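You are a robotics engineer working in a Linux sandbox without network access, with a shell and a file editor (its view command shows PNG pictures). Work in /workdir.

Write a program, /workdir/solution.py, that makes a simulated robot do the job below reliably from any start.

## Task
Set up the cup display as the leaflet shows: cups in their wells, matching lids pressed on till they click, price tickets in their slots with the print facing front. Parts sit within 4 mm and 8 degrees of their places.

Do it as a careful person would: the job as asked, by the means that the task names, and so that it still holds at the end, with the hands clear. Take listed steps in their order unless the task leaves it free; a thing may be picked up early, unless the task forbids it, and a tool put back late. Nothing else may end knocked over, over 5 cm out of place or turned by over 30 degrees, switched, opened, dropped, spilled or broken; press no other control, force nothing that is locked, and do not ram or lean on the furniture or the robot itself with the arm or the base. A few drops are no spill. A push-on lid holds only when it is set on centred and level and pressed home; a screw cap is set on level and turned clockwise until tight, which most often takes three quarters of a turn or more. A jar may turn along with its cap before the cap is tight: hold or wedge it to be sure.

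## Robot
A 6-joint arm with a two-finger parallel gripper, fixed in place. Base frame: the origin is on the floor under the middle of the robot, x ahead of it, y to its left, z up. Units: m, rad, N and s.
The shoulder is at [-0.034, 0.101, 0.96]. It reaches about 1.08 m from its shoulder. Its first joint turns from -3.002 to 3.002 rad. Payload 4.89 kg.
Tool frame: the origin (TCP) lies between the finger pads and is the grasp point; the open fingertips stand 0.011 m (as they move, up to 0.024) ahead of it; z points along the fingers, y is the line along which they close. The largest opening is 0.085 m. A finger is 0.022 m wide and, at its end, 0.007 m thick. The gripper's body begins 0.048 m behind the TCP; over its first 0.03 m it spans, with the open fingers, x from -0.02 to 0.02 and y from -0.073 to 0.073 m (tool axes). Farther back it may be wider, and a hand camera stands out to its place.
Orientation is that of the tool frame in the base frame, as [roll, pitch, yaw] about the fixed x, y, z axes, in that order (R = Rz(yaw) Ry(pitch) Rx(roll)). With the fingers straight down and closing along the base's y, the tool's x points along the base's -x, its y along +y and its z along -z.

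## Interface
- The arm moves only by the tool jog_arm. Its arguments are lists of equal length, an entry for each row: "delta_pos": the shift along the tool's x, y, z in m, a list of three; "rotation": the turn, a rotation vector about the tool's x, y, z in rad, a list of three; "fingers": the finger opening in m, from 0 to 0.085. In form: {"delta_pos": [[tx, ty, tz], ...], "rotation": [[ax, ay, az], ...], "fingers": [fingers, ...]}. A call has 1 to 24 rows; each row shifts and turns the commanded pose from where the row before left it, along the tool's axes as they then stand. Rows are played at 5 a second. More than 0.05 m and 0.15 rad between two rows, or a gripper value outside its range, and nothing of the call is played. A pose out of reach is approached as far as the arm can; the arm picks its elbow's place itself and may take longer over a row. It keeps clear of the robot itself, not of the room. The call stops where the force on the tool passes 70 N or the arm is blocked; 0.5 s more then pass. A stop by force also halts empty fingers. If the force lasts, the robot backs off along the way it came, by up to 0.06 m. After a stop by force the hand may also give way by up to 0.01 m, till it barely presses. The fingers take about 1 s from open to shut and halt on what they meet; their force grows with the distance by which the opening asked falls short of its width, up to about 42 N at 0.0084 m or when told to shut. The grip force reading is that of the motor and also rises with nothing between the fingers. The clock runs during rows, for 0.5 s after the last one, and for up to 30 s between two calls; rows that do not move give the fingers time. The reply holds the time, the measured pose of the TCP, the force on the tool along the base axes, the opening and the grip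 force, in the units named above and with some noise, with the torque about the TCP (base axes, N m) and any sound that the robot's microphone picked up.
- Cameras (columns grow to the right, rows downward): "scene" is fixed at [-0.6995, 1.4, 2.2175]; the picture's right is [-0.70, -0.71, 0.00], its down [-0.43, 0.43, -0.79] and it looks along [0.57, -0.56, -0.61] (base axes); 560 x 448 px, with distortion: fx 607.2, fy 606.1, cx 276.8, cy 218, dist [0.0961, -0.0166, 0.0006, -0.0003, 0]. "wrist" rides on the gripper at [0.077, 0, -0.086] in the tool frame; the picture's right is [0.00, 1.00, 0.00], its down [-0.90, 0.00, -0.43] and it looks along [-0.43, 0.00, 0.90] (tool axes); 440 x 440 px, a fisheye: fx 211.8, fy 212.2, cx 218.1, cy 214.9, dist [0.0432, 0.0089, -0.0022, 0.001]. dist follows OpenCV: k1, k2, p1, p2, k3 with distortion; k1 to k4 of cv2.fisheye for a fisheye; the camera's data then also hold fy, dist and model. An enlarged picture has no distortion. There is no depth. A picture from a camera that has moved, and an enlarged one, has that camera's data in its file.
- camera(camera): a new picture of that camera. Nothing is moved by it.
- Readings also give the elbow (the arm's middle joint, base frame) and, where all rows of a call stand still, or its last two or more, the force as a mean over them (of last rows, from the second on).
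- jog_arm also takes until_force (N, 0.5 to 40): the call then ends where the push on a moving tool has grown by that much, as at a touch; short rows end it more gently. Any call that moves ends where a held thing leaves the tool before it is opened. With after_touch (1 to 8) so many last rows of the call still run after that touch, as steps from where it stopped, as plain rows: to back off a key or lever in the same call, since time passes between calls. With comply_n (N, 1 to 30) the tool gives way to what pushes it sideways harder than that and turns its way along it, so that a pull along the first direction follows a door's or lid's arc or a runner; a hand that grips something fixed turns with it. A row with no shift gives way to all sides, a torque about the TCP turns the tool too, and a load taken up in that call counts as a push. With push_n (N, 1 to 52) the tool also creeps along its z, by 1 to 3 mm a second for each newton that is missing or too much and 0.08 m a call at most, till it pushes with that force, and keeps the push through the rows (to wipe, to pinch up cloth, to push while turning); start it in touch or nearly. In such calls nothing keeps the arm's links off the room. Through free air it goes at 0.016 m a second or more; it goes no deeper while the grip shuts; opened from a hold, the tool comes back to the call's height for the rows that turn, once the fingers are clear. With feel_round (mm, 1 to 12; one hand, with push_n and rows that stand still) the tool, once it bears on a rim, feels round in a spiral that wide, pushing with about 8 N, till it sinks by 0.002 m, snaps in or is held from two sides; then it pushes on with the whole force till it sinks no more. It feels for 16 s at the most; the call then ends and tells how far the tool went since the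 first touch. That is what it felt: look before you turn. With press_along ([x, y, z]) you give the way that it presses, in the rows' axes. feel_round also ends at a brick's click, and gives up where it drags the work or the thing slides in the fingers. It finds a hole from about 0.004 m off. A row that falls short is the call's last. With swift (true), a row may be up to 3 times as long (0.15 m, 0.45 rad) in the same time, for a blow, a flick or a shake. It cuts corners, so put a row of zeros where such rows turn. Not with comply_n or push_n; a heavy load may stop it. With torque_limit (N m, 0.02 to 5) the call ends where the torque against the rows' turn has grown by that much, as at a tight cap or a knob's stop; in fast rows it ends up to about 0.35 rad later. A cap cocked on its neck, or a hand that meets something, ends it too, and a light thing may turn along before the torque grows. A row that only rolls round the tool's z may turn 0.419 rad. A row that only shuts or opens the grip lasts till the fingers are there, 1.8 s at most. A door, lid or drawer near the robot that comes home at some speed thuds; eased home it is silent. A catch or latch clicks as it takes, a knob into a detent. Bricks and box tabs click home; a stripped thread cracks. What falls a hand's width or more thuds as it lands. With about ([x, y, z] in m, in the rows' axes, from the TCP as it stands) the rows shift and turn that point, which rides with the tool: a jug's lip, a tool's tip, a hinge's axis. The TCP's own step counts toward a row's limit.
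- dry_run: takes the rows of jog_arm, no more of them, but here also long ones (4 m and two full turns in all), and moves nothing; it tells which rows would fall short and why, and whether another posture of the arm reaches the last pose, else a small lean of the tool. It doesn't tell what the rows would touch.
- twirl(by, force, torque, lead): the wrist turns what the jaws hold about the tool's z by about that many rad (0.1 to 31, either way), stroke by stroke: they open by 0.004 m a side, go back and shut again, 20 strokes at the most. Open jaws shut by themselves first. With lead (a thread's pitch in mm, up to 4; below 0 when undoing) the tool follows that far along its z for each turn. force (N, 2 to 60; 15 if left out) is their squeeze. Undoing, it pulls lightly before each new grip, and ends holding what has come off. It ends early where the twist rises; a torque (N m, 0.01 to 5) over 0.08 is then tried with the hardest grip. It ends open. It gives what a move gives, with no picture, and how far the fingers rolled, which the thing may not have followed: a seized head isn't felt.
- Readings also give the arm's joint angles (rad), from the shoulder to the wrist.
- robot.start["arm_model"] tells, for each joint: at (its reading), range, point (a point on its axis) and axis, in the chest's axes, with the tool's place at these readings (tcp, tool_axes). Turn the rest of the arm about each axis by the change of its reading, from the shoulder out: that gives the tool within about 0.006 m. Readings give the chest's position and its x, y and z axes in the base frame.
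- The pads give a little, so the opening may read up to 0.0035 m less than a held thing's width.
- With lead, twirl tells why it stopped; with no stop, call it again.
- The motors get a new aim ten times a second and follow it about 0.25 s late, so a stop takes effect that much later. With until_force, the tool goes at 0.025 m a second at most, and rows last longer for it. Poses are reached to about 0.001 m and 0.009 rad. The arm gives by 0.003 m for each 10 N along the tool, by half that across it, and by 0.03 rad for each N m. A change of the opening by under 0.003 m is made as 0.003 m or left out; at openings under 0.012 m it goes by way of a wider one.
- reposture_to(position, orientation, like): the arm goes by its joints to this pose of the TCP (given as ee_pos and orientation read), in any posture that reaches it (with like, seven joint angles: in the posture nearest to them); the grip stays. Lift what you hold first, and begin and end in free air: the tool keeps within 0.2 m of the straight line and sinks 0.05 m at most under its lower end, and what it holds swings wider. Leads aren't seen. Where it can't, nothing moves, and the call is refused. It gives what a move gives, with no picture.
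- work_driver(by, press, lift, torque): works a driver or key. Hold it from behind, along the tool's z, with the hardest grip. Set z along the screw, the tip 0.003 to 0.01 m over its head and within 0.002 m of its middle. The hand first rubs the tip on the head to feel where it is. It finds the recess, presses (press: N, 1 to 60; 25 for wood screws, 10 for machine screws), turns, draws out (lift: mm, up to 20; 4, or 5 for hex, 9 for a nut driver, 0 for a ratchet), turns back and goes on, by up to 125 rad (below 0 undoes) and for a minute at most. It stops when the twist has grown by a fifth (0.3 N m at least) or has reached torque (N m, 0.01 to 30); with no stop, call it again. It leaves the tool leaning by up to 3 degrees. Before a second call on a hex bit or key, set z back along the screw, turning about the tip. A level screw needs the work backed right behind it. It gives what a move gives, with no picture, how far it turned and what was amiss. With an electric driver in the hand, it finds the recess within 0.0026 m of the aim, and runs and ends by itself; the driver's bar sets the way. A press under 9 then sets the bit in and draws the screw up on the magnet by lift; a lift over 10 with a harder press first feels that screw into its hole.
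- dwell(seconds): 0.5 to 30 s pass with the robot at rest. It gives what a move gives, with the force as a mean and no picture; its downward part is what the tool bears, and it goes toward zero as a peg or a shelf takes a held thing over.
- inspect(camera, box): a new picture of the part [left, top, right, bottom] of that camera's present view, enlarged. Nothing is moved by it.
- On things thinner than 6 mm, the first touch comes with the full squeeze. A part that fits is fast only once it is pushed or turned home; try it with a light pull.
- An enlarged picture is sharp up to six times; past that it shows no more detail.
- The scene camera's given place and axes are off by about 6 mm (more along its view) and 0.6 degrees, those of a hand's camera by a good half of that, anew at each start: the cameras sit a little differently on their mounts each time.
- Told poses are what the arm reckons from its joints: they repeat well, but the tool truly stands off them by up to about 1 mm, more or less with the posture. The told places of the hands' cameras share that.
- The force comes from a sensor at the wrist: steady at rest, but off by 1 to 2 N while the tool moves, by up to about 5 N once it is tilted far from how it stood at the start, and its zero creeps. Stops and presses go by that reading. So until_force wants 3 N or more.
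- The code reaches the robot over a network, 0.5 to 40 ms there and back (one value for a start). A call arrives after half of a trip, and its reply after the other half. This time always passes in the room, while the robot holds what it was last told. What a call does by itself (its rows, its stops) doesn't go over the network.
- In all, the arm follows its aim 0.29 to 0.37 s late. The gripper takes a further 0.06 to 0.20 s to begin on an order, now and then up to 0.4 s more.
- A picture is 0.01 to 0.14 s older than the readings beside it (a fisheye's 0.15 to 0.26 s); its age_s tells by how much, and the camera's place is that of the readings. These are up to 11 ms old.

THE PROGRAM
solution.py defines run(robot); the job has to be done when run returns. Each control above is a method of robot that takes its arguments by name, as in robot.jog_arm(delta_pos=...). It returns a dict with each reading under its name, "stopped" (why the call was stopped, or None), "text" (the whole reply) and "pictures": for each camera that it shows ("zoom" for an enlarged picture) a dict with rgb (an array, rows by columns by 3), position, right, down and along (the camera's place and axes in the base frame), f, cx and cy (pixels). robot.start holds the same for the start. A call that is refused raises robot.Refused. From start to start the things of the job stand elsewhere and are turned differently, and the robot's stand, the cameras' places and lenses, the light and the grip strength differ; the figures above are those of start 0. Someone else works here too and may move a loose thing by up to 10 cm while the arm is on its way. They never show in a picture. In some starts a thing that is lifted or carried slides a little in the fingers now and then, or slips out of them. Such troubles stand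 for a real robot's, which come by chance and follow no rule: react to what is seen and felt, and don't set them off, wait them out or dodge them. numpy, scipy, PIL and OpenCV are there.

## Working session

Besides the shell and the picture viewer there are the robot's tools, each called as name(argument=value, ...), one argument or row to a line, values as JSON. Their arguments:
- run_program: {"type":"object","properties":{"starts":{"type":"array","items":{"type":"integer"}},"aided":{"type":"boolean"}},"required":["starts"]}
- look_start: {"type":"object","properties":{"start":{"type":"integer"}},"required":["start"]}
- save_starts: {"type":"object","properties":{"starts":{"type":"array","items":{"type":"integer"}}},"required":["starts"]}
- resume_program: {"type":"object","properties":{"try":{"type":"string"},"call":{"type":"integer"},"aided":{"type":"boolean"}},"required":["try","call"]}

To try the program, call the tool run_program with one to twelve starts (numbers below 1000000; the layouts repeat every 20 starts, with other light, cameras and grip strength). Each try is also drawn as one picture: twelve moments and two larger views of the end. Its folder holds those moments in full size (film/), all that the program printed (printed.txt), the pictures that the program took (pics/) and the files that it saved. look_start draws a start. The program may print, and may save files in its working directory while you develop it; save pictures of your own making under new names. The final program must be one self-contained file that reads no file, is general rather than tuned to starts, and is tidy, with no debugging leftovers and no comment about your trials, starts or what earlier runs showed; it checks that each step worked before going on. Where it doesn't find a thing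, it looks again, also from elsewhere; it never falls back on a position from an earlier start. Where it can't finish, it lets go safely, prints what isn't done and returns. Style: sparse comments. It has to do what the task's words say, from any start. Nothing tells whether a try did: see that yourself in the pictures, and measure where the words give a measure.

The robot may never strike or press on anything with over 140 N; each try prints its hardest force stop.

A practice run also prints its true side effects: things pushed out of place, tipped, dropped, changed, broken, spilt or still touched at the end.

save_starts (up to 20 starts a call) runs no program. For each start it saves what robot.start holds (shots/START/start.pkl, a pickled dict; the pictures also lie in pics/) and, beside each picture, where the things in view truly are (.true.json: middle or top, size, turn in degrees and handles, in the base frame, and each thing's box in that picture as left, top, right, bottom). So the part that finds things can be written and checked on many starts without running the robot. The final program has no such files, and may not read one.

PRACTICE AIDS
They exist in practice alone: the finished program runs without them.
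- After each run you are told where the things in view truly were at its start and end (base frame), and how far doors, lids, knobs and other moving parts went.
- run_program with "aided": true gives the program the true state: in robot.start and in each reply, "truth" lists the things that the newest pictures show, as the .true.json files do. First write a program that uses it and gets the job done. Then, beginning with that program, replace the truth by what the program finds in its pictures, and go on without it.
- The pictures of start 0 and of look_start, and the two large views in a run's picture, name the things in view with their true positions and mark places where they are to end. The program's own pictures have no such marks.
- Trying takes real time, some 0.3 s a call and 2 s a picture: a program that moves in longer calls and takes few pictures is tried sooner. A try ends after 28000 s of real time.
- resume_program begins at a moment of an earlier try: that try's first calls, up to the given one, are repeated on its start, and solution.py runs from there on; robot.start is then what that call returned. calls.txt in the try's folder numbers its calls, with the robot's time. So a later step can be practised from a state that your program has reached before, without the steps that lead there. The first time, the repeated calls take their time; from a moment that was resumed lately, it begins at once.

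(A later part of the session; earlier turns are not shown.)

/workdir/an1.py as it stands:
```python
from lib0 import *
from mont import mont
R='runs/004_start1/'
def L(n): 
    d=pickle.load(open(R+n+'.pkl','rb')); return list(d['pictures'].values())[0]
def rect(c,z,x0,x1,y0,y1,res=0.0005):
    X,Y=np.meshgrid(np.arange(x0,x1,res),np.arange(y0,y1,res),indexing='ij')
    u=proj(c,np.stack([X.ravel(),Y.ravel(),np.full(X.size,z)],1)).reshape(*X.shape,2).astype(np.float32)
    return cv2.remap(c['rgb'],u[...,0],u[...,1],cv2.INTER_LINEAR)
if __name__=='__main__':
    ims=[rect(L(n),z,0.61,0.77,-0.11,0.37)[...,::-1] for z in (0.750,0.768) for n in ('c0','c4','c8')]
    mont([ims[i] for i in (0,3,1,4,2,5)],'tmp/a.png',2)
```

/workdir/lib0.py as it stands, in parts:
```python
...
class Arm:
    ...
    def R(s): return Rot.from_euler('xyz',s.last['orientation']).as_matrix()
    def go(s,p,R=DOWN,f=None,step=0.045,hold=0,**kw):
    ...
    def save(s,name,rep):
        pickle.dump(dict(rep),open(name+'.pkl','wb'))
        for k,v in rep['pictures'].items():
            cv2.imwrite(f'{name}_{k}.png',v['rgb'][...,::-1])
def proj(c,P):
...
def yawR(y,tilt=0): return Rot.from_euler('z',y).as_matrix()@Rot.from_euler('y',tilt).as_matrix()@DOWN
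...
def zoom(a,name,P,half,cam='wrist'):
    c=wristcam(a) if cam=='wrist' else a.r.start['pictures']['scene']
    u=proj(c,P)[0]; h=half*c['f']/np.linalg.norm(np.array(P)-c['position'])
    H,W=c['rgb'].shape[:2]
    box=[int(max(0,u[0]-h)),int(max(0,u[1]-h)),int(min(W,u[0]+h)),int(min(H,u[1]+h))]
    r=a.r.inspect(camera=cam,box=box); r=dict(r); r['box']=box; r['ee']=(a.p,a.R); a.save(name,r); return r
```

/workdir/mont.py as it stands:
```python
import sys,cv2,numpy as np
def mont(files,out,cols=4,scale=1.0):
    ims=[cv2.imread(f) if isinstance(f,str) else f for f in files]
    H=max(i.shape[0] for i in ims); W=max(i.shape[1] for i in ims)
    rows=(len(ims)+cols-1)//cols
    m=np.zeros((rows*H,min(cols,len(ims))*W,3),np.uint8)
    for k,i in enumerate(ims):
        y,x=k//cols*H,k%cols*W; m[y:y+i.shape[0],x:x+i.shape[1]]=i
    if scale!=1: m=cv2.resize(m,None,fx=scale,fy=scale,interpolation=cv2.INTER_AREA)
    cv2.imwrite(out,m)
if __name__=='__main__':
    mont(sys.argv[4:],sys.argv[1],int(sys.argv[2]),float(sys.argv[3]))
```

View /workdir/tmp/a.png

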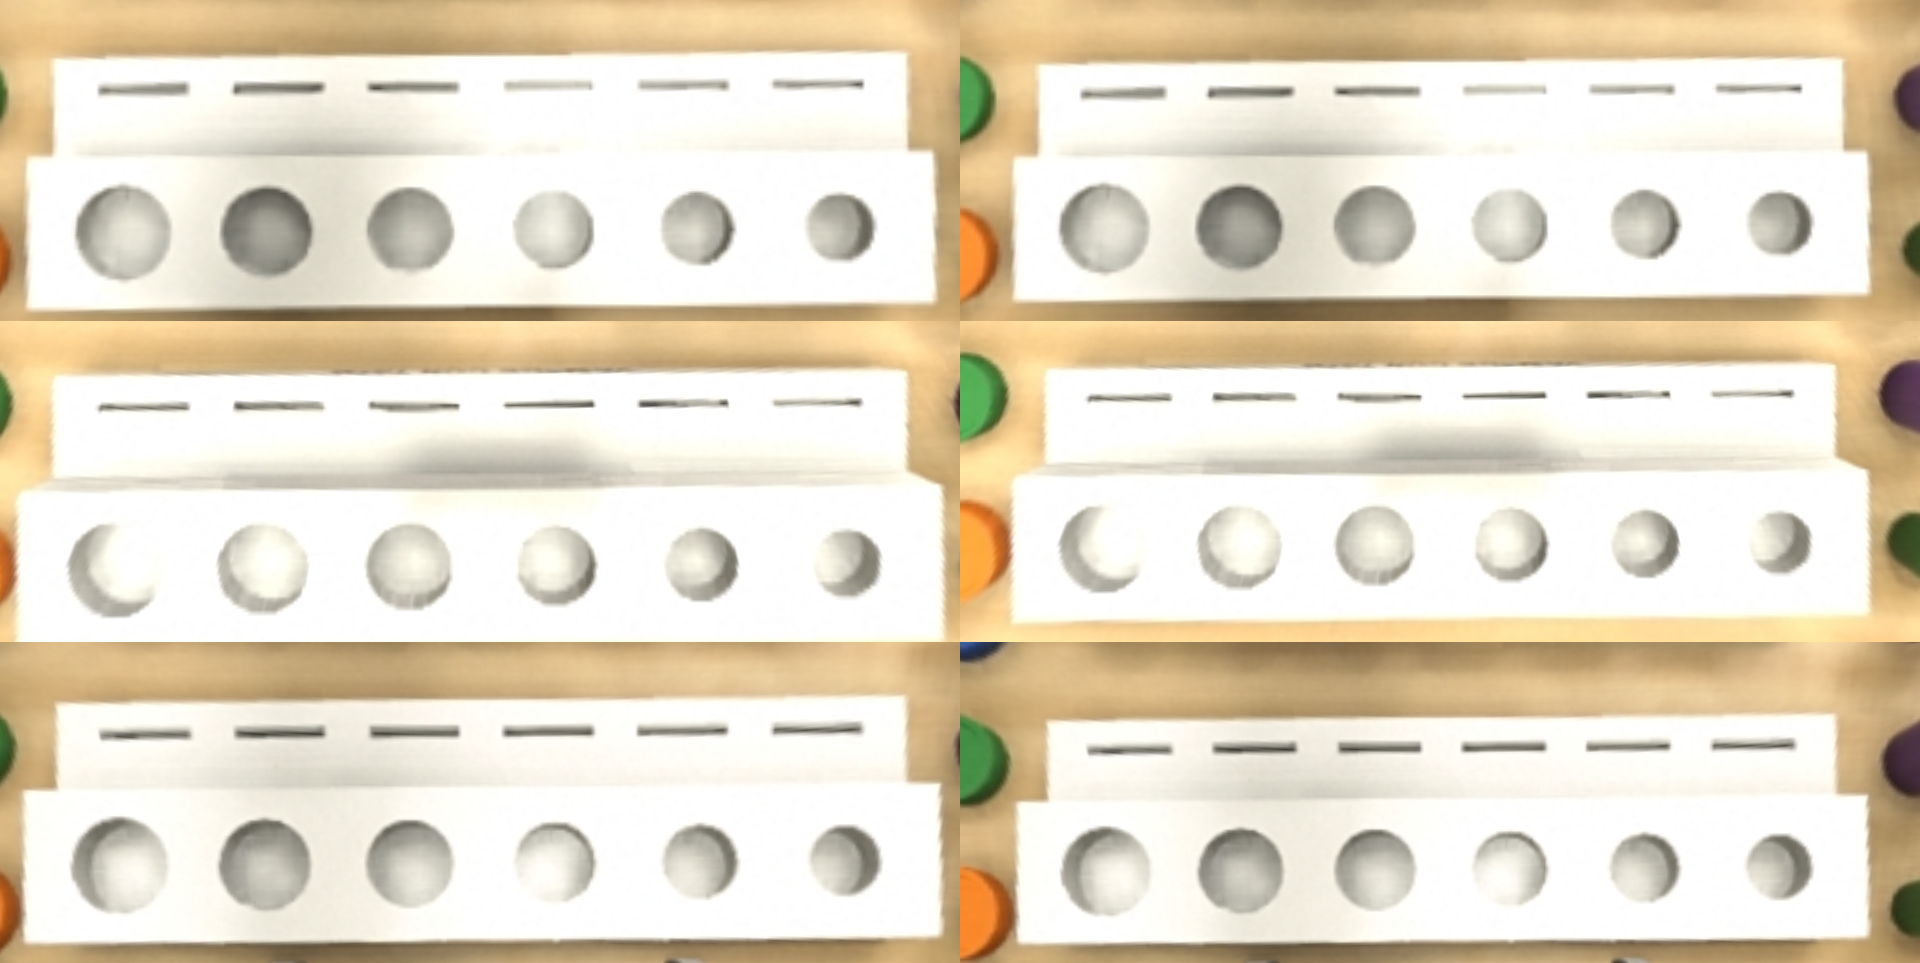

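```bash
cd /workdir; cat > an2.py <<'EOF'
from an1 import *
from scipy.optimize import least_squares
from scipy.ndimage import map_coordinates, gaussian_filter1d
def corr(c,h):
    A=np.stack([c['right'],c['down'],c['along']],1)
    B=A@Rot.from_rotvec(h[3:6]).as_matrix()
    d=dict(c); d.update(position=c['position']+A@h[:3],right=B[:,0],down=B[:,1],along=B[:,2]); return d
names=['x','y','yaw','zt','zl','pitch','xs','sl','sw','xf','xb','half']+[f'r{i}' for i in range(6)]
m0=np.array([0.7235,0.130,0,0.768,0.750,0.0675,-0.070,0.0225,0.0035,-0.085,0.035,0.2135,.016,.017,.0185,.02,.021,.022])
def model(m):
    P=[];N=[];K=[]
    x,y,yaw,zt,zl,pitch,xs,sl,sw,xf,xb,half=m[:12]
    t=np.linspace(0,2*np.pi,40,endpoint=False)
    for i in range(6):
        yc=(2.5-i)*pitch
        n=np.stack([np.cos(t),np.sin(t),0*t],1)
        P.append(n*m[12+i]+[0,yc,zt]); N.append(n); K+=[0]*40
        for s in(-1,1):
            for v in (-0.4,0,0.4):
                P.append([[xs+v*sw,yc+s*sl,zl]]); N.append([[0,s,0]]); K+=[1]
    for v in np.linspace(-.95,.95,60):
        P.append([[xf,v*half,zl]]); N.append([[1,0,0]]); K+=[2]
        P.append([[xb,v*half,zt]]); N.append([[-1,0,0]]); K+=[3]
    for s in (-1,1):
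        for v in np.linspace(-.03,.03,10):
            P.append([[v,s*half,zt]]); N.append([[0,-s,0]]); K+=[4]
    Rz=Rot.from_euler('z',yaw).as_matrix()
    return np.vstack(P)@Rz.T+[x,y,0],np.vstack(N)@Rz.T,np.array(K)
def find(c,P,N,K,w):
    u=proj(c,P); T=np.cross(N,[0,0,1]); t=proj(c,P+1e-4*T)-u; t/=np.linalg.norm(t,axis=1)[:,None]
    n=np.stack([t[:,1],-t[:,0]],1); n*=np.sign(((proj(c,P+1e-4*N)-u)*n).sum(1))[:,None]
    s=np.arange(-w-2,w+2.01,0.5)
    q=u[:,None]+s[None,:,None]*n[:,None]
    g=c['rgb'][...,2].astype(float)
    pr=sum(map_coordinates(g,[(q+k*t[:,None])[...,1],(q+k*t[:,None])[...,0]],order=1,mode='nearest') for k in(-1,0,1))/3
    d=gaussian_filter1d(pr,1.5,axis=1,order=1)[:,3:-3]; s=s[3:-3]
    j=d[:,1:-1].argmax(1)+1; i=np.arange(len(j))
    a,b,cc=d[i,j-1],d[i,j],d[i,j+1]
    off=s[j]+0.25*np.clip((a-cc)/(a-2*b+cc-1e-9),-1,1)
    ok=(b>2)&(u>8).all(1)&(u<432).all(1)&(b>=a)&(b>=cc)
    v=P-c['position']
    ok&=~((K==2)&(c['position'][0]<0.64))&~((K==3)&(c['position'][0]>0.755))
    return u+off[:,None]*n,n,ok
cams=[L(f'd{i}') for i in range(9)]+[L('o5'),L('o6')]+[L(f'c{i}') for i in (0,1,5)]
z=np.r_[m0,np.zeros(6)]
for w in (12,8,5,3,2):
    P,N,K=model(z[:-6]); obs=[find(corr(c,z[-6:]),P,N,K,w if 'model' not in c else w/2) for c in cams]
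    def res(z,split=False):
        P,_,_=model(z[:-6]); r=[((proj(corr(c,z[-6:]),P[ok])-q[ok])*n[ok]).sum(1) for c,(q,n,ok) in zip(cams,obs)]
        return r if split else np.concatenate(r+[(z[8:9]-0.0035)*1e3])
    z=least_squares(res,z,loss='cauchy',f_scale=w/5,x_scale=1e-3).x
    print(w,[(len(r),round(np.median(abs(r)),2)) for r in res(z,True)])
print(dict(zip(names,z.round(5).tolist())),z[-6:].round(5))
np.save('tmp/z1.npy',z)
P,N,K=model(z[:-6]); ims=[]
for c in cams[:12]:
    im=c['rgb'][...,::-1].copy()
    for u in proj(corr(c,z[-6:]),P): 
        if abs(u).max()<1000: cv2.circle(im,tuple((u*16).astype(int)),10,(0,0,255),-1,cv2.LINE_AA,4)
    ims.append(im)
mont(ims[:4]+ims[8:],'tmp/a.png',4)
# per view residual pose of the display
for c,(q,n,ok) in zip(cams,obs):
    def r1(d): return ((proj(corr(c,z[-6:]),P[ok]+d)-q[ok])*n[ok]).sum(1)
    print((least_squares(r1,np.zeros(3),loss='cauchy',f_scale=.5,x_scale=1e-3).x*1e3).round(2))
EOF
python3 an2.py
```

```text
12 [(261, np.float64(0.2)), (261, np.float64(0.32)), (281, np.float64(0.17)), (274, np.float64(0.21)), (229, np.float64(0.16)), (258, np.float64(0.23)), (286, np.float64(0.13)), (268, np.float64(0.19)), (233, np.float64(0.23)), (5, np.float64(0.45)), (63, np.float64(0.61)), (416, np.float64(0.34)), (416, np.float64(0.27)), (410, np.float64(0.29))]
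8 [(260, np.float64(0.19)), (261, np.float64(0.2)), (285, np.float64(0.14)), (278, np.float64(0.14)), (230, np.float64(0.11)), (261, np.float64(0.23)), (289, np.float64(0.13)), (282, np.float64(0.19)), (234, np.float64(0.17)), (28, np.float64(0.32)), (89, np.float64(0.27)), (416, np.float64(0.34)), (416, np.float64(0.26)), (416, np.float64(0.31))]
5 [(257, np.float64(0.19)), (254, np.float64(0.21)), (285, np.float64(0.13)), (276, np.float64(0.14)), (223, np.float64(0.11)), (259, np.float64(0.22)), (287, np.float64(0.12)), (276, np.float64(0.18)), (228, np.float64(0.17)), (24, np.float64(0.34)), (88, np.float64(0.27)), (409, np.float64(0.35)), (416, np.float64(0.26)), (410, np.float64(0.3))]
3 [(258, np.float64(0.18)), (259, np.float64(0.21)), (286, np.float64(0.12)), (276, np.float64(0.14)), (226, np.float64(0.11)), (260, np.float64(0.21)), (288, np.float64(0.12)), (277, np.float64(0.18)), (231, np.float64(0.17)), (24, np.float64(0.33)), (88, np.float64(0.28)), (410, np.float64(0.35)), (416, np.float64(0.26)), (410, np.float64(0.3))]
2 [(257, np.float64(0.17)), (256, np.float64(0.21)), (285, np.float64(0.12)), (276, np.float64(0.13)), (224, np.float64(0.11)), (260, np.float64(0.21)), (287, np.float64(0.11)), (276, np.float64(0.18)), (229, np.float64(0.15)), (24, np.float64(0.32)), (88, np.float64(0.3)), (404, np.float64(0.36)), (416, np.float64(0.25)), (410, np.float64(0.31))]
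{'x': 0.72158, 'y': 0.13205, 'yaw': 0.00574, 'zt': 0.76576, 'zl': 0.7472, 'pitch': 0.06789, 'xs': -0.0673, 'sl': 0.02292, 'sw': 0.0035, 'xf': -0.08588, 'xb': 0.03592, 'half': 0.2146, 'r0': 0.01633, 'r1': 0.0175, 'r2': 0.019, 'r3': 0.02043, 'r4': 0.0215, 'r5': 0.02255} [-0.00101 -0.00218  0.00043 -0.00015  0.00512  0.00231]
[ 0.07  0.12 -0.05]
[-0.14  0.18 -0.22]
[ 0.06 -0.09  0.16]
[ 0.06  0.05 -0.02]
[ 0.05 -0.06 -0.02]
[ 0.14 -0.07  0.03]
[-0.    0.07 -0.16]
[-0.02 -0.22  0.11]
[-0.01 -0.1  -0.03]
[-0.08  0.08  0.01]
[-0.06  0.03  0.06]
[-0.63 -0.4   0.21]
[ 0.45 -0.36 -0.45]
[-0.45  0.48 -0.02]
```

View /workdir/tmp/a.png

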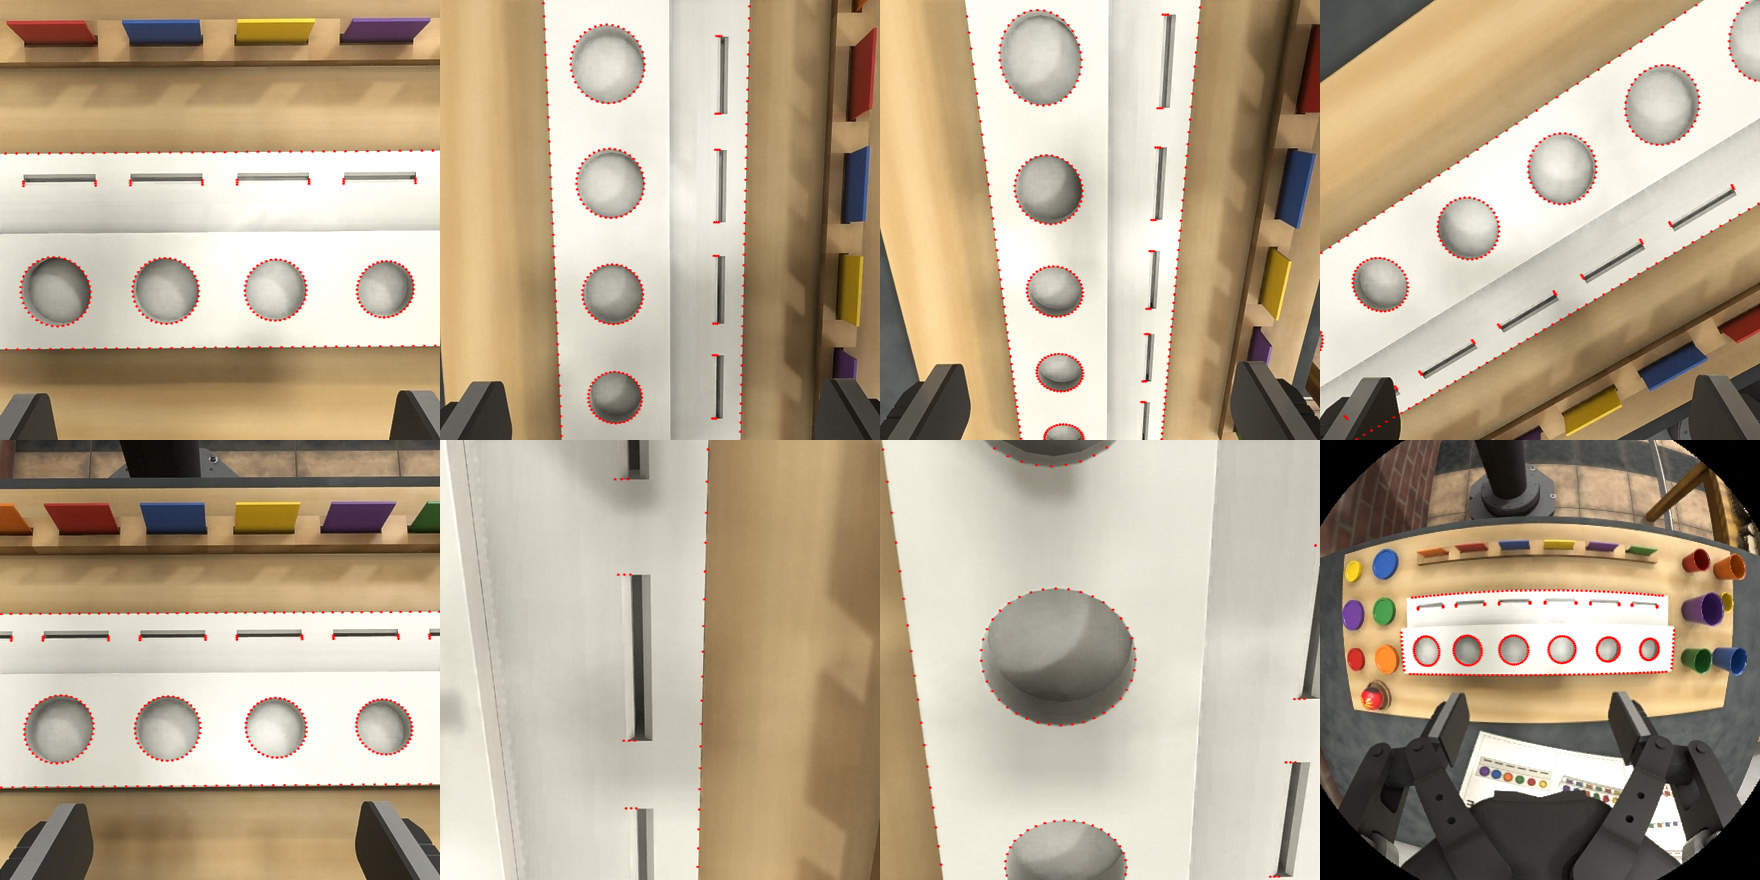

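```bash
cd /workdir; sed -i "s/^    d=pickle.load(open(R+n+'.pkl','rb')); return list(d\['pictures'\].values())\[0\]/    d=pickle.load(open(R+n+'.pkl','rb')); c=dict(list(d['pictures'].values())[0]); c['cx']-=0.5; c['cy']-=0.5; return c/" an1.py; python3 an2.py | tail -16 | cut -c1-600; cat > an3.py <<'EOF'
from an1 import *
z=np.load('tmp/z1.npy')
def corr(c,h):
    A=np.stack([c['right'],c['down'],c['along']],1)
    B=A@Rot.from_rotvec(h[3:6]).as_matrix()
    d=dict(c); d.update(position=c['position']+A@h[:3],right=B[:,0],down=B[:,1],along=B[:,2]); return d
if __name__=='__main__':
  c=corr(L('o5'),z[-6:]); print(c['position'])
  yc=z[1]+0.5*z[5]; x0=z[0]-z[2]*0.5*z[5]
  im=rect(c,z[4],x0-0.080,x0-0.060,yc-0.015,yc+0.015,0.0002)
  print([(round(-80+0.2*i,1),int(v)) for i,v in enumerate(im[...,2].mean(1))][15:80])
  c=corr(L('o4'),z[-6:]); print(c['position'])
  im=rect(c,0.770,0.560,0.575,0.150,0.180,0.0002)
  print([(round(560+0.2*i,1),int(v)) for i,v in enumerate(im[...,2].mean(1))][15:60])
  ims=[]
  for n,P in (('o0',[0.57,0.49,0.782]),('o1',[0.74,0.407,0.776]),('o2',[0.652,-0.143,0.741]),('o3',[0.565,-0.228,0.741]),('o4',[0.567,0.165,0.77])):
    im=rect(corr(L(n),z[-6:]),P[2],P[0]-.035,P[0]+.035,P[1]-.035,P[1]+.035,0.0002)[...,::-1].copy()
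    for r in (100,125,150): cv2.circle(im,(175,175),r,(255,255,255),1)
    ims.append(im)
  mont(ims,'tmp/a.png',5)
EOF
python3 an3.py
```

```text
2 [(236, np.float64(0.11)), (237, np.float64(0.15)), (259, np.float64(0.1)), (251, np.float64(0.14)), (205, np.float64(0.11)), (237, np.float64(0.16)), (262, np.float64(0.12)), (254, np.float64(0.14)), (204, np.float64(0.13)), (18, np.float64(0.11)), (84, np.float64(0.3)), (378, np.float64(0.17)), (380, np.float64(0.11)), (380, np.float64(0.1))]
{'x': 0.72157, 'y': 0.13206, 'yaw': 0.00587, 'zt': 0.76579, 'zl': 0.74679, 'pitch': 0.06782, 'xs': 2.38699, 'sl': 0.48966, 'sw': 0.0035, 'xf': -0.08592, 'xb': 0.03588, 'half': 0.21443, 'r0': 0.01629, 'r1': 0.01749, 'r2': 0.01897, 'r3': 0.02041, 'r4': 0.02148, 'r5': 0.02254} [-0.00082 -0.002    0.00069  0.00177  0.00326  0.0019 ]
[ 0.    0.   -0.03]
[-0.09  0.12 -0.15]
[ 0.04 -0.11  0.19]
[0.07 0.06 0.06]
[ 0.06 -0.07  0.01]
[ 0.08 -0.01  0.08]
[ 0.01  0.07 -0.16]
[-0.04 -0.14  0.17]
[ 0.03 -0.13  0.05]
[  -82163.9    630807.88 -1127876.81]
[-0.03  0.07 -0.06]
[-0.26 -0.06  0.21]
[ 0.11 -0.01 -0.44]
[-0.11  0.15 -0.04]
[0.64622736 0.08748773 0.8954249 ]
[(-77.0, 188), (-76.8, 188), (-76.6, 188), (-76.4, 188), (-76.2, 188), (-76.0, 188), (-75.8, 188), (-75.6, 188), (-75.4, 188), (-75.2, 188), (-75.0, 188), (-74.8, 188), (-74.6, 188), (-74.4, 188), (-74.2, 188), (-74.0, 187), (-73.8, 187), (-73.6, 188), (-73.4, 173), (-73.2, 143), (-73.0, 126), (-72.8, 127), (-72.6, 128), (-72.4, 129), (-72.2, 128), (-72.0, 126), (-71.8, 126), (-71.6, 127), (-71.4, 109), (-71.2, 68), (-71.0, 49), (-70.8, 51), (-70.6, 52), (-70.4, 53), (-70.2, 53), (-70.0, 53), (-69.8, 53), (-69.6, 53), (-69.4, 51), (-69.2, 54), (-69.0, 77), (-68.8, 120), (-68.6, 167), (-68.4, 188), (-68.2, 188), (-68.0, 189), (-67.8, 191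), (-67.6, 193), (-67.4, 193), (-67.2, 194), (-67.0, 194), (-66.8, 194), (-66.6, 190), (-66.4, 185), (-66.2, 183), (-66.0, 183), (-65.8, 184), (-65.6, 185), (-65.4, 185), (-65.2, 185), (-65.0, 185), (-64.8, 186), (-64.6, 186), (-64.4, 186), (-64.2, 185)]
[0.56892101 0.08609814 0.91411053]
[(563.0, 76), (563.2, 76), (563.4, 75), (563.6, 75), (563.8, 75), (564.0, 75), (564.2, 74), (564.4, 74), (564.6, 77), (564.8, 74), (565.0, 59), (565.2, 41), (565.4, 41), (565.6, 42), (565.8, 41), (566.0, 40), (566.2, 33), (566.4, 26), (566.6, 36), (566.8, 77), (567.0, 61), (567.2, 50), (567.4, 45), (567.6, 45), (567.8, 45), (568.0, 45), (568.2, 51), (568.4, 61), (568.6, 47), (568.8, 29), (569.0, 25), (569.2, 36), (569.4, 39), (569.6, 39), (569.8, 40), (570.0, 41), (570.2, 40), (570.4, 40), (570.6, 48), (570.8, 65), (571.0, 69), (571.2, 67), (571.4, 68), (571.6, 69), (571.8, 69)]
```

View /workdir/tmp/a.png

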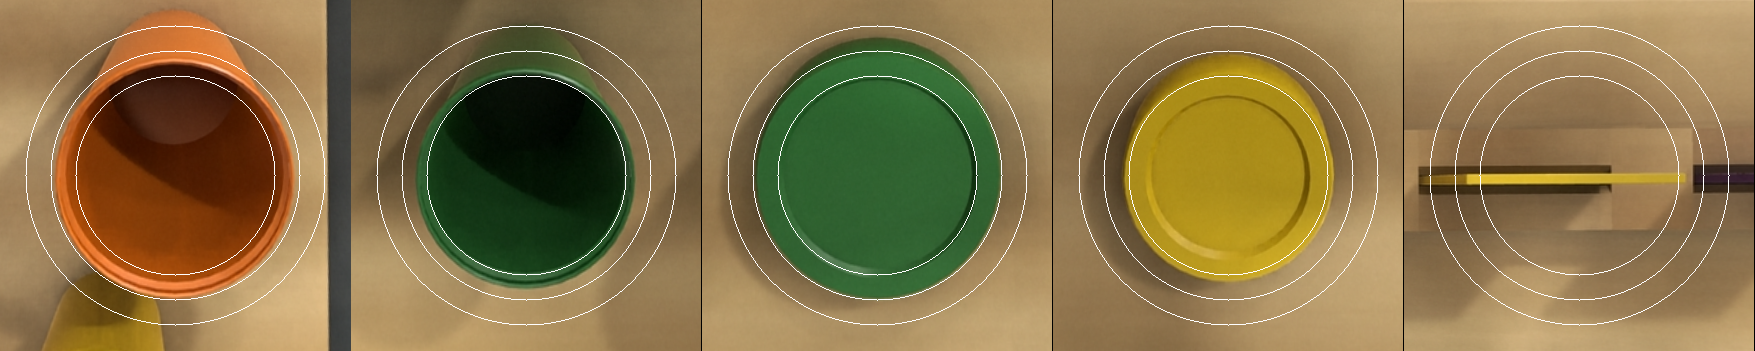

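```bash
cd /workdir; cat lib0.py > solution.py; cat >> solution.py <<'EOF'
def tip(w): return 0.011+np.sqrt(0.0575**2-(w/2-0.0057)**2)-0.044
def show(tag,r):
    extra=[l for l in r['text'].split('\n') if not l.split(':')[0] in ('t','ee_pos','orientation','contact_force','wrist_torque','opening','finger_force','joint angles','elbow','chest position','chest axes',"joints allow a turn about the tool's z of")]
    print(tag,r['t'],r['ee_pos'],r['orientation'],'F',r['contact_force'],'T',r['wrist_torque'],'w',r['opening'],r['finger_force'],r['stopped'],extra)
def run(robot):
    a=Arm(robot); R=yawR(np.pi/2)
    def jog(d,n=1,f=None,**kw):
        if f is not None: a.f=f
        d=(a.R.T@np.array(d)/n).tolist()
        a.last=robot.jog_arm(delta_pos=[d]*n,rotation=[[0,0,0]]*n,fingers=[a.f]*n,**kw); return a.last
    a.go([0.62,-0.09,0.9],R); show('go',a.go([0.60,-0.085,0.80],R,f=0.03))
    show('still',jog([0,0,0],3))
    for i in range(4): show('y+0.2',jog([0,0.0002,0]))
    for i in range(4): show('y-0.5',jog([0,-0.0005,0]))
    for i in range(4): show('x+0.3',jog([0.0003,0,0]))
    for i in range(4): show('it',a.go([0.605,-0.085,0.79],R))
    for w in (0.0,0.045,0.06):
        a.go([0.605,-0.085,0.765],R,f=w,hold=3)
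        show('touch %g exp %.4f'%(w,0.732+tip(w)),jog([0,0,-0.02],10,until_force=3)); show('still',jog([0,0,0],3))
    a.go([0.605,-0.085,0.88],R)
    X,Y,yaw,pitch=0.72157,0.13206,0.00587,0.06782
    def disp(x,i): return np.array([X+x-yaw*(2.5-i)*pitch,Y+(2.5-i)*pitch+yaw*x])
    for i,c,h,d,lid in ((5,[0.655,0.407],0.060,0.054,None),(0,[0.636,0.472],0.034,0.037,[0.565,-0.228])):
        a.go([*c,0.88],R,f=d+0.012)
        z=0.732+h-0.014+tip(d)
        a.go([*c,z+0.03],R); show('at cup',a.go([*c,z],R))
        for sq in (0.0,0.003,0.006):
            show('grip',jog([0,0,0],3,f=d-sq))
        show('lift',a.go([*c,z+0.07],R,hold=2))
        zoom(a,f'h{i}',a.p+[0,0,-0.01],0.05); zoom(a,f'hs{i}',a.p+[0,0,-0.01],0.07,'scene')
        w=disp(0,i); a.go([*w,z+0.07],R); show('over',a.go([*w,z+0.038],R)); show('over',a.go([*w,z+0.038],R))
        show('down',jog([0,0,-0.025],12,until_force=3)); show('still',jog([0,0,0],3))
        show('open',jog([0,0,0],3,f=d+0.012)); a.go([*w,0.88],R,hold=2)
        zoom(a,f'p{i}',[*w,0.79],0.05)
    # yellow lid
    c=[0.565,-0.228]; d=0.043
    a.go([*c,0.88],R,f=d+0.012); z=0.7335+tip(d)
    a.go([*c,z+0.02],R); show('at lid',a.go([*c,z],R)); show('grip',jog([0,0,0],4,f=d-0.005))
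    show('lift',a.go([*c,0.88],R,hold=2)); zoom(a,'hl',a.p+[0,0,-0.015],0.05); zoom(a,'hls',a.p+[0,0,-0.01],0.07,'scene')
    w=disp(0,0); a.go([*w,0.88],R); a.go([*w,0.82],R); show('over',a.go([*w,0.82],R))
    show('down',jog([0,0,-0.02],12,until_force=3)); show('still',jog([0,0,0],3))
    for k in range(8):
        show('press',jog([0,0,-0.0012],2))
        if a.last['contact_force'][2]>25: break
    show('still',jog([0,0,0],3)); show('open',jog([0,0,0],3,f=d+0.012)); a.go([*w,0.88],R,hold=2)
    zoom(a,'pl',[*w,0.79],0.05); zoom(a,'pls',[*w,0.78],0.05,'scene')
    # purple ticket
    c=[0.5675,0.230]; a.go([*c,0.88],R,f=0.014); z=0.770-0.008+tip(0)
    a.go([*c,z+0.02],R); show('at ticket',a.go([*c,z],R)); show('grip',jog([0,0,0],4,f=0))
    show('lift',a.go([*c,z+0.03],R,hold=2)); zoom(a,'ht',a.p+[0,0,-0.03],0.05); zoom(a,'hts',a.p+[0,0,-0.01],0.07,'scene')
    w=disp(-0.07,5); a.go([c[0],w[1],z+0.03],R);  a.go([*w,z+0.03],R); a.go([*w,z+0.017],R); show('over',a.go([*w,z+0.017],R))
    show('down',jog([0,0,-0.022],12,until_force=3)); show('still',jog([0,0,0],3))
    zoom(a,'pt',[*w,0.78],0.07); zoom(a,'pts',[*w,0.80],0.07,'scene')
    show('open',jog([0,0,0],3,f=0.006));  a.go([*w,0.88],R,hold=2)
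    zoom(a,'pt2',[*w,0.76],0.05)
EOF
```

```text
(no output)
```

run_program(
  starts=[1],
)

```text
start 1: the program ran to its end; ended at 134 s after 106 calls; force stops 0; side effects: none; picture: runs/005_start1/film.png
truly, at the start (base frame, m): yellow cup middle [0.636, 0.472, 0.749], turned 77.0 degrees; red cup middle [0.57, 0.407, 0.752], turned -90.0 degrees; green cup middle [0.74, 0.407, 0.754], turned -90.0 degrees; orange cup middle [0.57, 0.49, 0.757], turned -90.0 degrees; blue cup middle [0.74, 0.49, 0.76], turned -90.0 degrees; purple cup middle [0.655, 0.407, 0.762], turned -90.0 degrees; yellow price ticket middle [0.567, 0.165, 0.752], turned -90.0 degrees; red price ticket middle [0.567, 0.034, 0.752], turned -90.0 degrees; green price ticket middle [0.567, 0.295, 0.752], turned -90.0 degrees; orange price ticket middle [0.567, -0.031, 0.752], turned -90.0 degrees; blue price ticket middle [0.567, 0.099, 0.752], turned -90.0 degrees; purple price ticket middle [0.567, 0.23, 0.752], turned -90.0 degrees; yellow lid middle [0.565, -0.228, 0.737], turned -90.0 degrees; red lid middle [0.739, -0.228, 0.737], turned -90.0 degrees; green lid middle [0.652, -0.143, 0.737], turned -90.0 degrees; orange lid middle [0.739, -0.143, 0.737], turned -90.0 degrees
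truly, at the end (base frame, m): yellow cup middle [0.721, 0.302, 0.771], turned 77.0 degrees; red cup middle [0.57, 0.407, 0.752], turned -90.0 degrees; green cup middle [0.74, 0.407, 0.754], turned -90.0 degrees; orange cup middle [0.57, 0.49, 0.757], turned -90.0 degrees; blue cup middle [0.74, 0.49, 0.76], turned -90.0 degrees; purple cup middle [0.73, -0.037, 0.789], turned -90.0 degrees; yellow price ticket middle [0.565, 0.164, 0.752], turned -90.0 degrees; red price ticket middle [0.567, 0.034, 0.752], turned -90.0 degrees; green price ticket middle [0.567, 0.295, 0.752], turned -90.0 degrees; orange price ticket middle [0.567, -0.031, 0.752], turned -90.0 degrees; blue price ticket middle [0.569, 0.098, 0.752], turned -90.0 degrees; purple price ticket middle [0.652, -0.021, 0.769], turned 178.0 degrees; yellow lid middle [0.722, 0.302, 0.788], turned -91.0 degrees; red lid middle [0.739, -0.228, 0.737], turned -90.0 degrees; green lid middle [0.652, -0.143, 0.737], turned -90.0 degrees; orange lid middle [0.739, -0.143, 0.737], turned -90.0 degrees
.04, -0.01] w 0.0423 12.3 None []
press 104.7 [0.7205, 0.3018, 0.8072] [-3.14, 0.0, -1.575] F [0.1, -0.3, 4.8] T [0.04, 0.04, -0.01] w 0.0423 12.8 None []
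press 105.7 [0.7208, 0.3019, 0.8071] [-3.138, 0.0, -1.575] F [-0.1, -0.3, 6.8] T [0.03, 0.06, -0.01] w 0.0423 12.3 None []
press 106.8 [0.7214, 0.3017, 0.8069] [-3.138, 0.0, -1.575] F [-0.2, -0.4, 8.7] T [0.04, 0.05, -0.01] w 0.0423 12.5 None []
press 107.9 [0.7212, 0.3018, 0.8058] [-3.135, 0.0, -1.574] F [0.6, -0.2, 9.3] T [-0.02, -0.01, -0.02] w 0.0423 12.4 None []
press 108.9 [0.721, 0.3016, 0.8051] [-3.136, 0.0, -1.574] F [0.3, 0.2, 9.3] T [0.01, 0.03, -0.01] w 0.0423 12.5 None []
press 110.0 [0.7209, 0.3018, 0.8035] [-3.136, 0.0, -1.574] F [0.6, -0.2, 9.1] T [-0.01, 0.01, -0.01] w 0.0423 13.0 None []
press 111.1 [0.7214, 0.3017, 0.8024] [-3.138, 0.0, -1.574] F [-0.8, -0.3, 9.5] T [0.0, 0.04, -0.01] w 0.0423 12.2 None []
still 112.4 [0.7217, 0.3018, 0.8024] [-3.136, 0.0, -1.574] F [0.1, -0.3, 9.4] T [0.04, 0.04, 0.0] w 0.0423 12.4 None ['mean force: [-0.32, -0.3, 9.43]']
open 114.9 [0.7218, 0.3019, 0.8029] [-3.136, 0.0, -1.574] F [0.1, 0.0, 0.1] T [0.0, 0.01, -0.02] w 0.0553 0.2 None ['mean force: [0.22, -0.28, 0.39]', 'heard: snap']
at ticket 119.9 [0.5668, 0.2303, 0.7865] [3.141, -0.002, -1.576] F [0.2, -0.4, 0.5] T [0.04, 0.03, -0.02] w 0.014 0.1 None []
grip 121.7 [0.5669, 0.2303, 0.7865] [3.141, -0.002, -1.575] F [0.1, -0.6, 0.4] T [0.06, 0.01, -0.02] w 0.0021 15.0 None ['mean force: [0.19, -0.46, 0.42]']
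lift 123.0 [0.5675, 0.2297, 0.8161] [3.141, -0.002, -1.575] F [0.1, -0.6, -0.2] T [0.1, 0.0, -0.03] w 0.0021 15.5 None ['mean force: [-0.12, -0.54, 0.08]']
over 127.8 [0.6521, -0.0386, 0.8032] [-3.14, 0.005, -1.567] F [0.8, -0.4, 0.7] T [0.05, 0.12, 0.0] w 0.0021 14.5 None []
down 129.9 [0.6524, -0.0382, 0.7927] [-3.14, 0.005, -1.567] F [0.3, -0.3, 0.8] T [0.04, 0.02, -0.02] w 0.0021 14.8 stopped in row 8: the force on the tool changed by as much as was asked; the commanded pose now lies on the row's line, as far along as the tool got ["stopped in row 8: the force on the tool changed by as much as was asked; the commanded pose now lies on the row's line, as far along as the tool got"]
still 131.2 [0.6524, -0.0382, 0.7927] [-3.14, 0.005, -1.567] F [0.1, -0.2, 0.4] T [0.03, 0.01, -0.01] w 0.0021 14.9 None ['mean force: [0.17, -0.26, 0.54]']
open 132.5 [0.6524, -0.0384, 0.7927] [-3.14, 0.003, -1.567] F [-0.2, -0.2, 0.3] T [0.04, -0.04, -0.02] w 0.0066 0.1 None ['mean force: [-0.16, -0.26, 0.38]']
```

```bash
cd /workdir; cut -c1-230 runs/005_start1/printed.txt | sed 's/stopped in row \([0-9]*\): the force on the tool changed.*/TOUCH \1/' | head -75; R=runs/005_start1; python3 mont.py tmp/a.png 4 1 $R/h5_zoom.png $R/p5_zoom.png $R/h0_zoom.png $R/p0_zoom.png $R/hl_zoom.png $R/pl_zoom.png $R/ht_zoom.png $R/pt_zoom.png; python3 mont.py tmp/b.png 3 1 $R/hs5_zoom.png $R/hs0_zoom.png $R/hls_zoom.png $R/pls_zoom.png $R/hts_zoom.png $R/pts_zoom.png
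```

```text
go 4.4 [0.6001, -0.0854, 0.7997] [3.14, -0.005, -1.571] F [0.1, -0.1, 0.3] T [0.01, 0.02, 0.01] w 0.0301 0.0 None []
still 5.7 [0.6001, -0.0854, 0.7998] [3.141, -0.007, -1.571] F [0.2, 0.1, 0.3] T [-0.01, 0.03, 0.01] w 0.0301 0.0 None ['mean force: [0.1, 0.11, 0.31]']
y+0.2 6.5 [0.6001, -0.0854, 0.7998] [3.141, -0.007, -1.571] F [0.1, 0.1, 0.3] T [0.0, 0.01, 0.01] w 0.0301 0.0 None []
y+0.2 7.4 [0.6001, -0.0853, 0.7998] [3.141, -0.007, -1.571] F [0.0, 0.1, 0.3] T [0.0, 0.0, 0.01] w 0.0301 0.0 None []
y+0.2 8.3 [0.6001, -0.0854, 0.7998] [3.141, -0.007, -1.571] F [0.1, 0.1, 0.3] T [-0.01, 0.0, 0.0] w 0.0301 0.1 None []
y+0.2 9.2 [0.6001, -0.0854, 0.7998] [3.141, -0.007, -1.571] F [0.1, 0.0, 0.4] T [0.01, 0.01, 0.01] w 0.0301 0.1 None []
y-0.5 10.0 [0.6001, -0.0854, 0.7998] [3.141, -0.007, -1.571] F [0.2, -0.1, 0.5] T [0.02, 0.03, 0.01] w 0.0301 0.2 None []
y-0.5 10.9 [0.6001, -0.0854, 0.7998] [3.141, -0.007, -1.571] F [0.3, 0.2, 0.3] T [-0.02, 0.04, 0.01] w 0.0301 0.1 None []
y-0.5 11.8 [0.6, -0.0868, 0.8] [3.141, -0.005, -1.571] F [0.4, -0.3, -0.3] T [0.05, 0.05, 0.01] w 0.0301 0.0 None []
y-0.5 12.6 [0.6001, -0.0864, 0.8] [-3.141, -0.007, -1.571] F [0.2, -0.4, -0.3] T [0.06, 0.03, 0.0] w 0.0301 0.1 None []
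x+0.3 13.5 [0.6001, -0.0864, 0.8] [-3.141, -0.007, -1.571] F [0.5, -0.2, -0.3] T [0.04, 0.07, 0.01] w 0.0301 0.0 None []
x+0.3 14.4 [0.6004, -0.0871, 0.7999] [3.14, -0.005, -1.571] F [0.1, 0.2, -0.2] T [-0.03, 0.02, -0.01] w 0.0301 0.0 None []
x+0.3 15.3 [0.6004, -0.0869, 0.8] [-3.141, -0.007, -1.571] F [0.0, 0.0, -0.3] T [-0.01, 0.01, -0.01] w 0.0301 0.0 None []
x+0.3 16.1 [0.6004, -0.0869, 0.8] [-3.141, -0.007, -1.571] F [-0.1, 0.0, -0.2] T [0.0, 0.01, -0.01] w 0.0301 0.2 None []
it 17.0 [0.6057, -0.0847, 0.7896] [3.138, 0.005, -1.571] F [0.2, 0.2, 0.4] T [-0.03, 0.04, 0.0] w 0.0301 0.0 None []
it 17.9 [0.6051, -0.0855, 0.7907] [-3.137, 0.0, -1.571] F [0.3, 0.2, 0.4] T [-0.03, 0.05, 0.0] w 0.0301 0.0 None []
it 18.9 [0.6042, -0.0847, 0.7894] [3.136, 0.0, -1.571] F [0.3, 0.1, -0.1] T [-0.01, 0.04, -0.01] w 0.0301 0.1 None []
it 19.7 [0.606, -0.085, 0.7905] [3.138, 0.0, -1.571] F [-0.3, -0.1, -0.2] T [0.02, -0.03, -0.01] w 0.0301 0.1 None []
touch 0 exp 0.7562 23.1 [0.6047, -0.0849, 0.7556] [-3.133, -0.002, -1.57] F [0.5, -0.5, 1.0] T [0.05, 0.04, 0.01] w 0.0 17.5 TOUCH 7
still 24.4 [0.6047, -0.0848, 0.7556] [-3.133, -0.002, -1.57] F [0.4, -0.3, 0.6] T [0.04, 0.09, 0.01] w 0.0 16.9 None ['mean force: [0.42, -0.43, 0.74]']
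touch 0.045 exp 0.7540 27.1 [0.6048, -0.0849, 0.7627] [-3.14, 0.0, -1.571] F [0.7, 0.0, -0.1] T [-0.01, 0.11, -0.01] w 0.0444 0.0 TOUCH 4
still 28.4 [0.6048, -0.0849, 0.7627] [3.141, 0.0, -1.571] F [0.6, -0.1, -0.1] T [0.01, 0.09, -0.01] w 0.0444 0.1 None ['mean force: [0.49, 0.02, 0.04]']
touch 0.06 exp 0.7511 30.9 [0.6058, -0.085, 0.7653] [-3.138, 0.0, -1.571] F [-0.9, 0.2, 1.4] T [0.03, -0.04, 0.01] w 0.0605 0.0 TOUCH 3
still 32.2 [0.6058, -0.085, 0.7653] [-3.14, 0.0, -1.571] F [-0.5, 0.2, 0.5] T [0.0, -0.03, 0.0] w 0.0605 0.1 None ['mean force: [-0.42, -0.03, 0.73]']
at cup 40.3 [0.6548, 0.4069, 0.7982] [-3.14, 0.0, -1.565] F [0.6, -0.2, 0.2] T [0.0, 0.08, -0.02] w 0.0665 0.1 None []
grip 42.0 [0.6548, 0.4068, 0.7983] [-3.14, 0.0, -1.565] F [0.4, 0.2, 0.2] T [-0.04, 0.05, -0.01] w 0.0542 0.0 None ['mean force: [0.47, 0.02, 0.34]']
grip 43.3 [0.6548, 0.4068, 0.7984] [-3.14, 0.0, -1.565] F [0.6, 0.0, 0.5] T [-0.02, 0.08, -0.01] w 0.0536 5.6 None ['mean force: [0.5, 0.01, 0.45]']
grip 44.8 [0.6548, 0.4068, 0.7985] [-3.14, 0.0, -1.565] F [0.3, -0.1, 0.6] T [0.01, 0.04, -0.02] w 0.0536 13.7 None ['mean force: [0.48, 0.0, 0.54]']
lift 46.2 [0.655, 0.407, 0.8682] [-3.14, 0.0, -1.574] F [0.3, -0.3, -0.4] T [0.03, 0.04, -0.01] w 0.0536 13.7 None ['mean force: [-0.15, -0.2, -0.18]']
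over 51.7 [0.723, -0.0388, 0.8358] [3.138, 0.001, -1.567] F [0.2, 0.1, 0.1] T [-0.02, 0.03, 0.0] w 0.0536 14.0 None []
over 52.5 [0.7219, -0.0377, 0.8369] [3.14, 0.0, -1.567] F [0.4, -0.2, -0.2] T [0.03, 0.05, -0.01] w 0.0536 14.1 None []
down 53.9 [0.7217, -0.0377, 0.8322] [3.138, 0.0, -1.567] F [0.1, 0.0, 0.5] T [-0.01, -0.02, 0.01] w 0.0536 13.5 TOUCH 4
still 55.2 [0.7216, -0.0377, 0.8322] [3.138, 0.001, -1.567] F [0.1, -0.1, 0.4] T [0.01, 0.01, 0.01] w 0.0536 13.2 None ['mean force: [0.2, -0.09, 0.39]']
open 57.1 [0.7217, -0.0377, 0.8321] [3.138, 0.001, -1.567] F [0.1, -0.2, 0.2] T [0.03, 0.0, 0.0] w 0.0665 0.2 None ['mean force: [0.18, -0.08, 0.25]']
at cup 65.4 [0.6362, 0.4721, 0.7752] [3.141, 0.0, -1.569] F [0.1, 0.2, 0.0] T [-0.04, 0.01, 0.01] w 0.0497 0.1 None []
grip 67.1 [0.6359, 0.4722, 0.7752] [-3.141, 0.0, -1.578] F [0.2, 0.5, 0.2] T [-0.06, 0.01, 0.0] w 0.0374 0.0 None ['mean force: [0.17, 0.48, 0.17]']
grip 69.0 [0.6359, 0.4722, 0.7753] [-3.141, 0.0, -1.578] F [0.1, 0.7, 0.3] T [-0.09, 0.0, 0.01] w 0.0357 4.1 None ['mean force: [0.17, 0.52, 0.24]']
grip 70.5 [0.6359, 0.4722, 0.7753] [-3.141, 0.0, -1.578] F [0.1, 0.4, 0.1] T [-0.06, 0.0, 0.0] w 0.0357 11.6 None ['mean force: [0.16, 0.5, 0.22]']
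lift 72.0 [0.6364, 0.4726, 0.8452] [-3.141, 0.0, -1.569] F [0.4, 0.0, -0.8] T [-0.01, 0.06, -0.02] w 0.0357 11.8 None ['mean force: [-0.11, -0.2, -0.24]']
over 75.5 [0.7204, 0.3026, 0.8124] [-3.141, 0.0, -1.569] F [0.2, -0.5, 0.3] T [0.06, 0.03, 0.0] w 0.0357 11.5 None []
over 76.4 [0.721, 0.3018, 0.8136] [-3.141, 0.0, -1.569] F [-0.1, -0.2, -0.1] T [0.03, -0.03, 0.01] w 0.0357 11.6 None []
down 79.0 [0.7202, 0.3014, 0.7971] [-3.141, 0.0, -1.569] F [0.7, 0.0, 0.7] T [0.03, 0.05, 0.01] w 0.0357 11.8 TOUCH 10
still 80.2 [0.7202, 0.3014, 0.7971] [-3.141, 0.0, -1.569] F [0.5, -0.3, 0.7] T [0.04, 0.07, 0.01] w 0.0357 11.7 None ['mean force: [0.48, -0.21, 0.55]']
open 81.9 [0.7202, 0.3014, 0.7971] [-3.141, 0.0, -1.569] F [0.2, -0.3, 0.3] T [0.04, 0.04, 0.01] w 0.0486 0.1 None ['mean force: [0.37, -0.2, 0.48]']
at lid 89.8 [0.5653, -0.2282, 0.7567] [3.14, -0.002, -1.566] F [0.2, -0.2, 0.0] T [0.03, 0.03, -0.02] w 0.0549 0.1 None []
grip 91.6 [0.5653, -0.2282, 0.7567] [3.14, -0.002, -1.566] F [0.2, -0.1, 0.2] T [0.03, 0.03, -0.03] w 0.0423 11.7 None ['mean force: [0.23, -0.15, 0.1]']
lift 93.3 [0.5649, -0.2274, 0.8801] [3.14, 0.002, -1.574] F [0.3, -0.3, 0.0] T [0.04, 0.03, -0.02] w 0.0423 12.5 None ['mean force: [-0.15, -0.03, 0.35]']
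over 98.6 [0.7205, 0.3016, 0.8199] [-3.14, 0.0, -1.575] F [0.5, -0.4, 0.4] T [0.04, 0.07, -0.01] w 0.0423 12.7 None []
down 101.2 [0.7204, 0.3018, 0.8075] [-3.14, 0.0, -1.575] F [0.5, -0.1, 1.6] T [0.03, 0.04, -0.01] w 0.0423 12.2 TOUCH 10
still 102.5 [0.7203, 0.3018, 0.8075] [-3.14, 0.0, -1.575] F [0.3, -0.1, 1.4] T [0.02, 0.05, -0.01] w 0.0423 11.9 None ['mean force: [0.29, -0.17, 1.44]']
press 103.6 [0.7203, 0.3018, 0.8074] [-3.14, 0.0, -1.575] F [0.3, -0.1, 2.7] T [0.01, 0.04, -0.01] w 0.0423 12.3 None []
press 104.7 [0.7205, 0.3018, 0.8072] [-3.14, 0.0, -1.575] F [0.1, -0.3, 4.8] T [0.04, 0.04, -0.01] w 0.0423 12.8 None []
press 105.7 [0.7208, 0.3019, 0.8071] [-3.138, 0.0, -1.575] F [-0.1, -0.3, 6.8] T [0.03, 0.06, -0.01] w 0.0423 12.3 None []
press 106.8 [0.7214, 0.3017, 0.8069] [-3.138, 0.0, -1.575] F [-0.2, -0.4, 8.7] T [0.04, 0.05, -0.01] w 0.0423 12.5 None []
press 107.9 [0.7212, 0.3018, 0.8058] [-3.135, 0.0, -1.574] F [0.6, -0.2, 9.3] T [-0.02, -0.01, -0.02] w 0.0423 12.4 None []
press 108.9 [0.721, 0.3016, 0.8051] [-3.136, 0.0, -1.574] F [0.3, 0.2, 9.3] T [0.01, 0.03, -0.01] w 0.0423 12.5 None []
press 110.0 [0.7209, 0.3018, 0.8035] [-3.136, 0.0, -1.574] F [0.6, -0.2, 9.1] T [-0.01, 0.01, -0.01] w 0.0423 13.0 None []
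press 111.1 [0.7214, 0.3017, 0.8024] [-3.138, 0.0, -1.574] F [-0.8, -0.3, 9.5] T [0.0, 0.04, -0.01] w 0.0423 12.2 None []
still 112.4 [0.7217, 0.3018, 0.8024] [-3.136, 0.0, -1.574] F [0.1, -0.3, 9.4] T [0.04, 0.04, 0.0] w 0.0423 12.4 None ['mean force: [-0.32, -0.3, 9.43]']
open 114.9 [0.7218, 0.3019, 0.8029] [-3.136, 0.0, -1.574] F [0.1, 0.0, 0.1] T [0.0, 0.01, -0.02] w 0.0553 0.2 None ['mean force: [0.22, -0.28, 0.39]', 'heard: snap']
at ticket 119.9 [0.5668, 0.2303, 0.7865] [3.141, -0.002, -1.576] F [0.2, -0.4, 0.5] T [0.04, 0.03, -0.02] w 0.014 0.1 None []
grip 121.7 [0.5669, 0.2303, 0.7865] [3.141, -0.002, -1.575] F [0.1, -0.6, 0.4] T [0.06, 0.01, -0.02] w 0.0021 15.0 None ['mean force: [0.19, -0.46, 0.42]']
lift 123.0 [0.5675, 0.2297, 0.8161] [3.141, -0.002, -1.575] F [0.1, -0.6, -0.2] T [0.1, 0.0, -0.03] w 0.0021 15.5 None ['mean force: [-0.12, -0.54, 0.08]']
over 127.8 [0.6521, -0.0386, 0.8032] [-3.14, 0.005, -1.567] F [0.8, -0.4, 0.7] T [0.05, 0.12, 0.0] w 0.0021 14.5 None []
down 129.9 [0.6524, -0.0382, 0.7927] [-3.14, 0.005, -1.567] F [0.3, -0.3, 0.8] T [0.04, 0.02, -0.02] w 0.0021 14.8 TOUCH 8
still 131.2 [0.6524, -0.0382, 0.7927] [-3.14, 0.005, -1.567] F [0.1, -0.2, 0.4] T [0.03, 0.01, -0.01] w 0.0021 14.9 None ['mean force: [0.17, -0.26, 0.54]']
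open 132.5 [0.6524, -0.0384, 0.7927] [-3.14, 0.003, -1.567] F [-0.2, -0.2, 0.3] T [0.04, -0.04, -0.02] w 0.0066 0.1 None ['mean force: [-0.16, -0.26, 0.38]']
```

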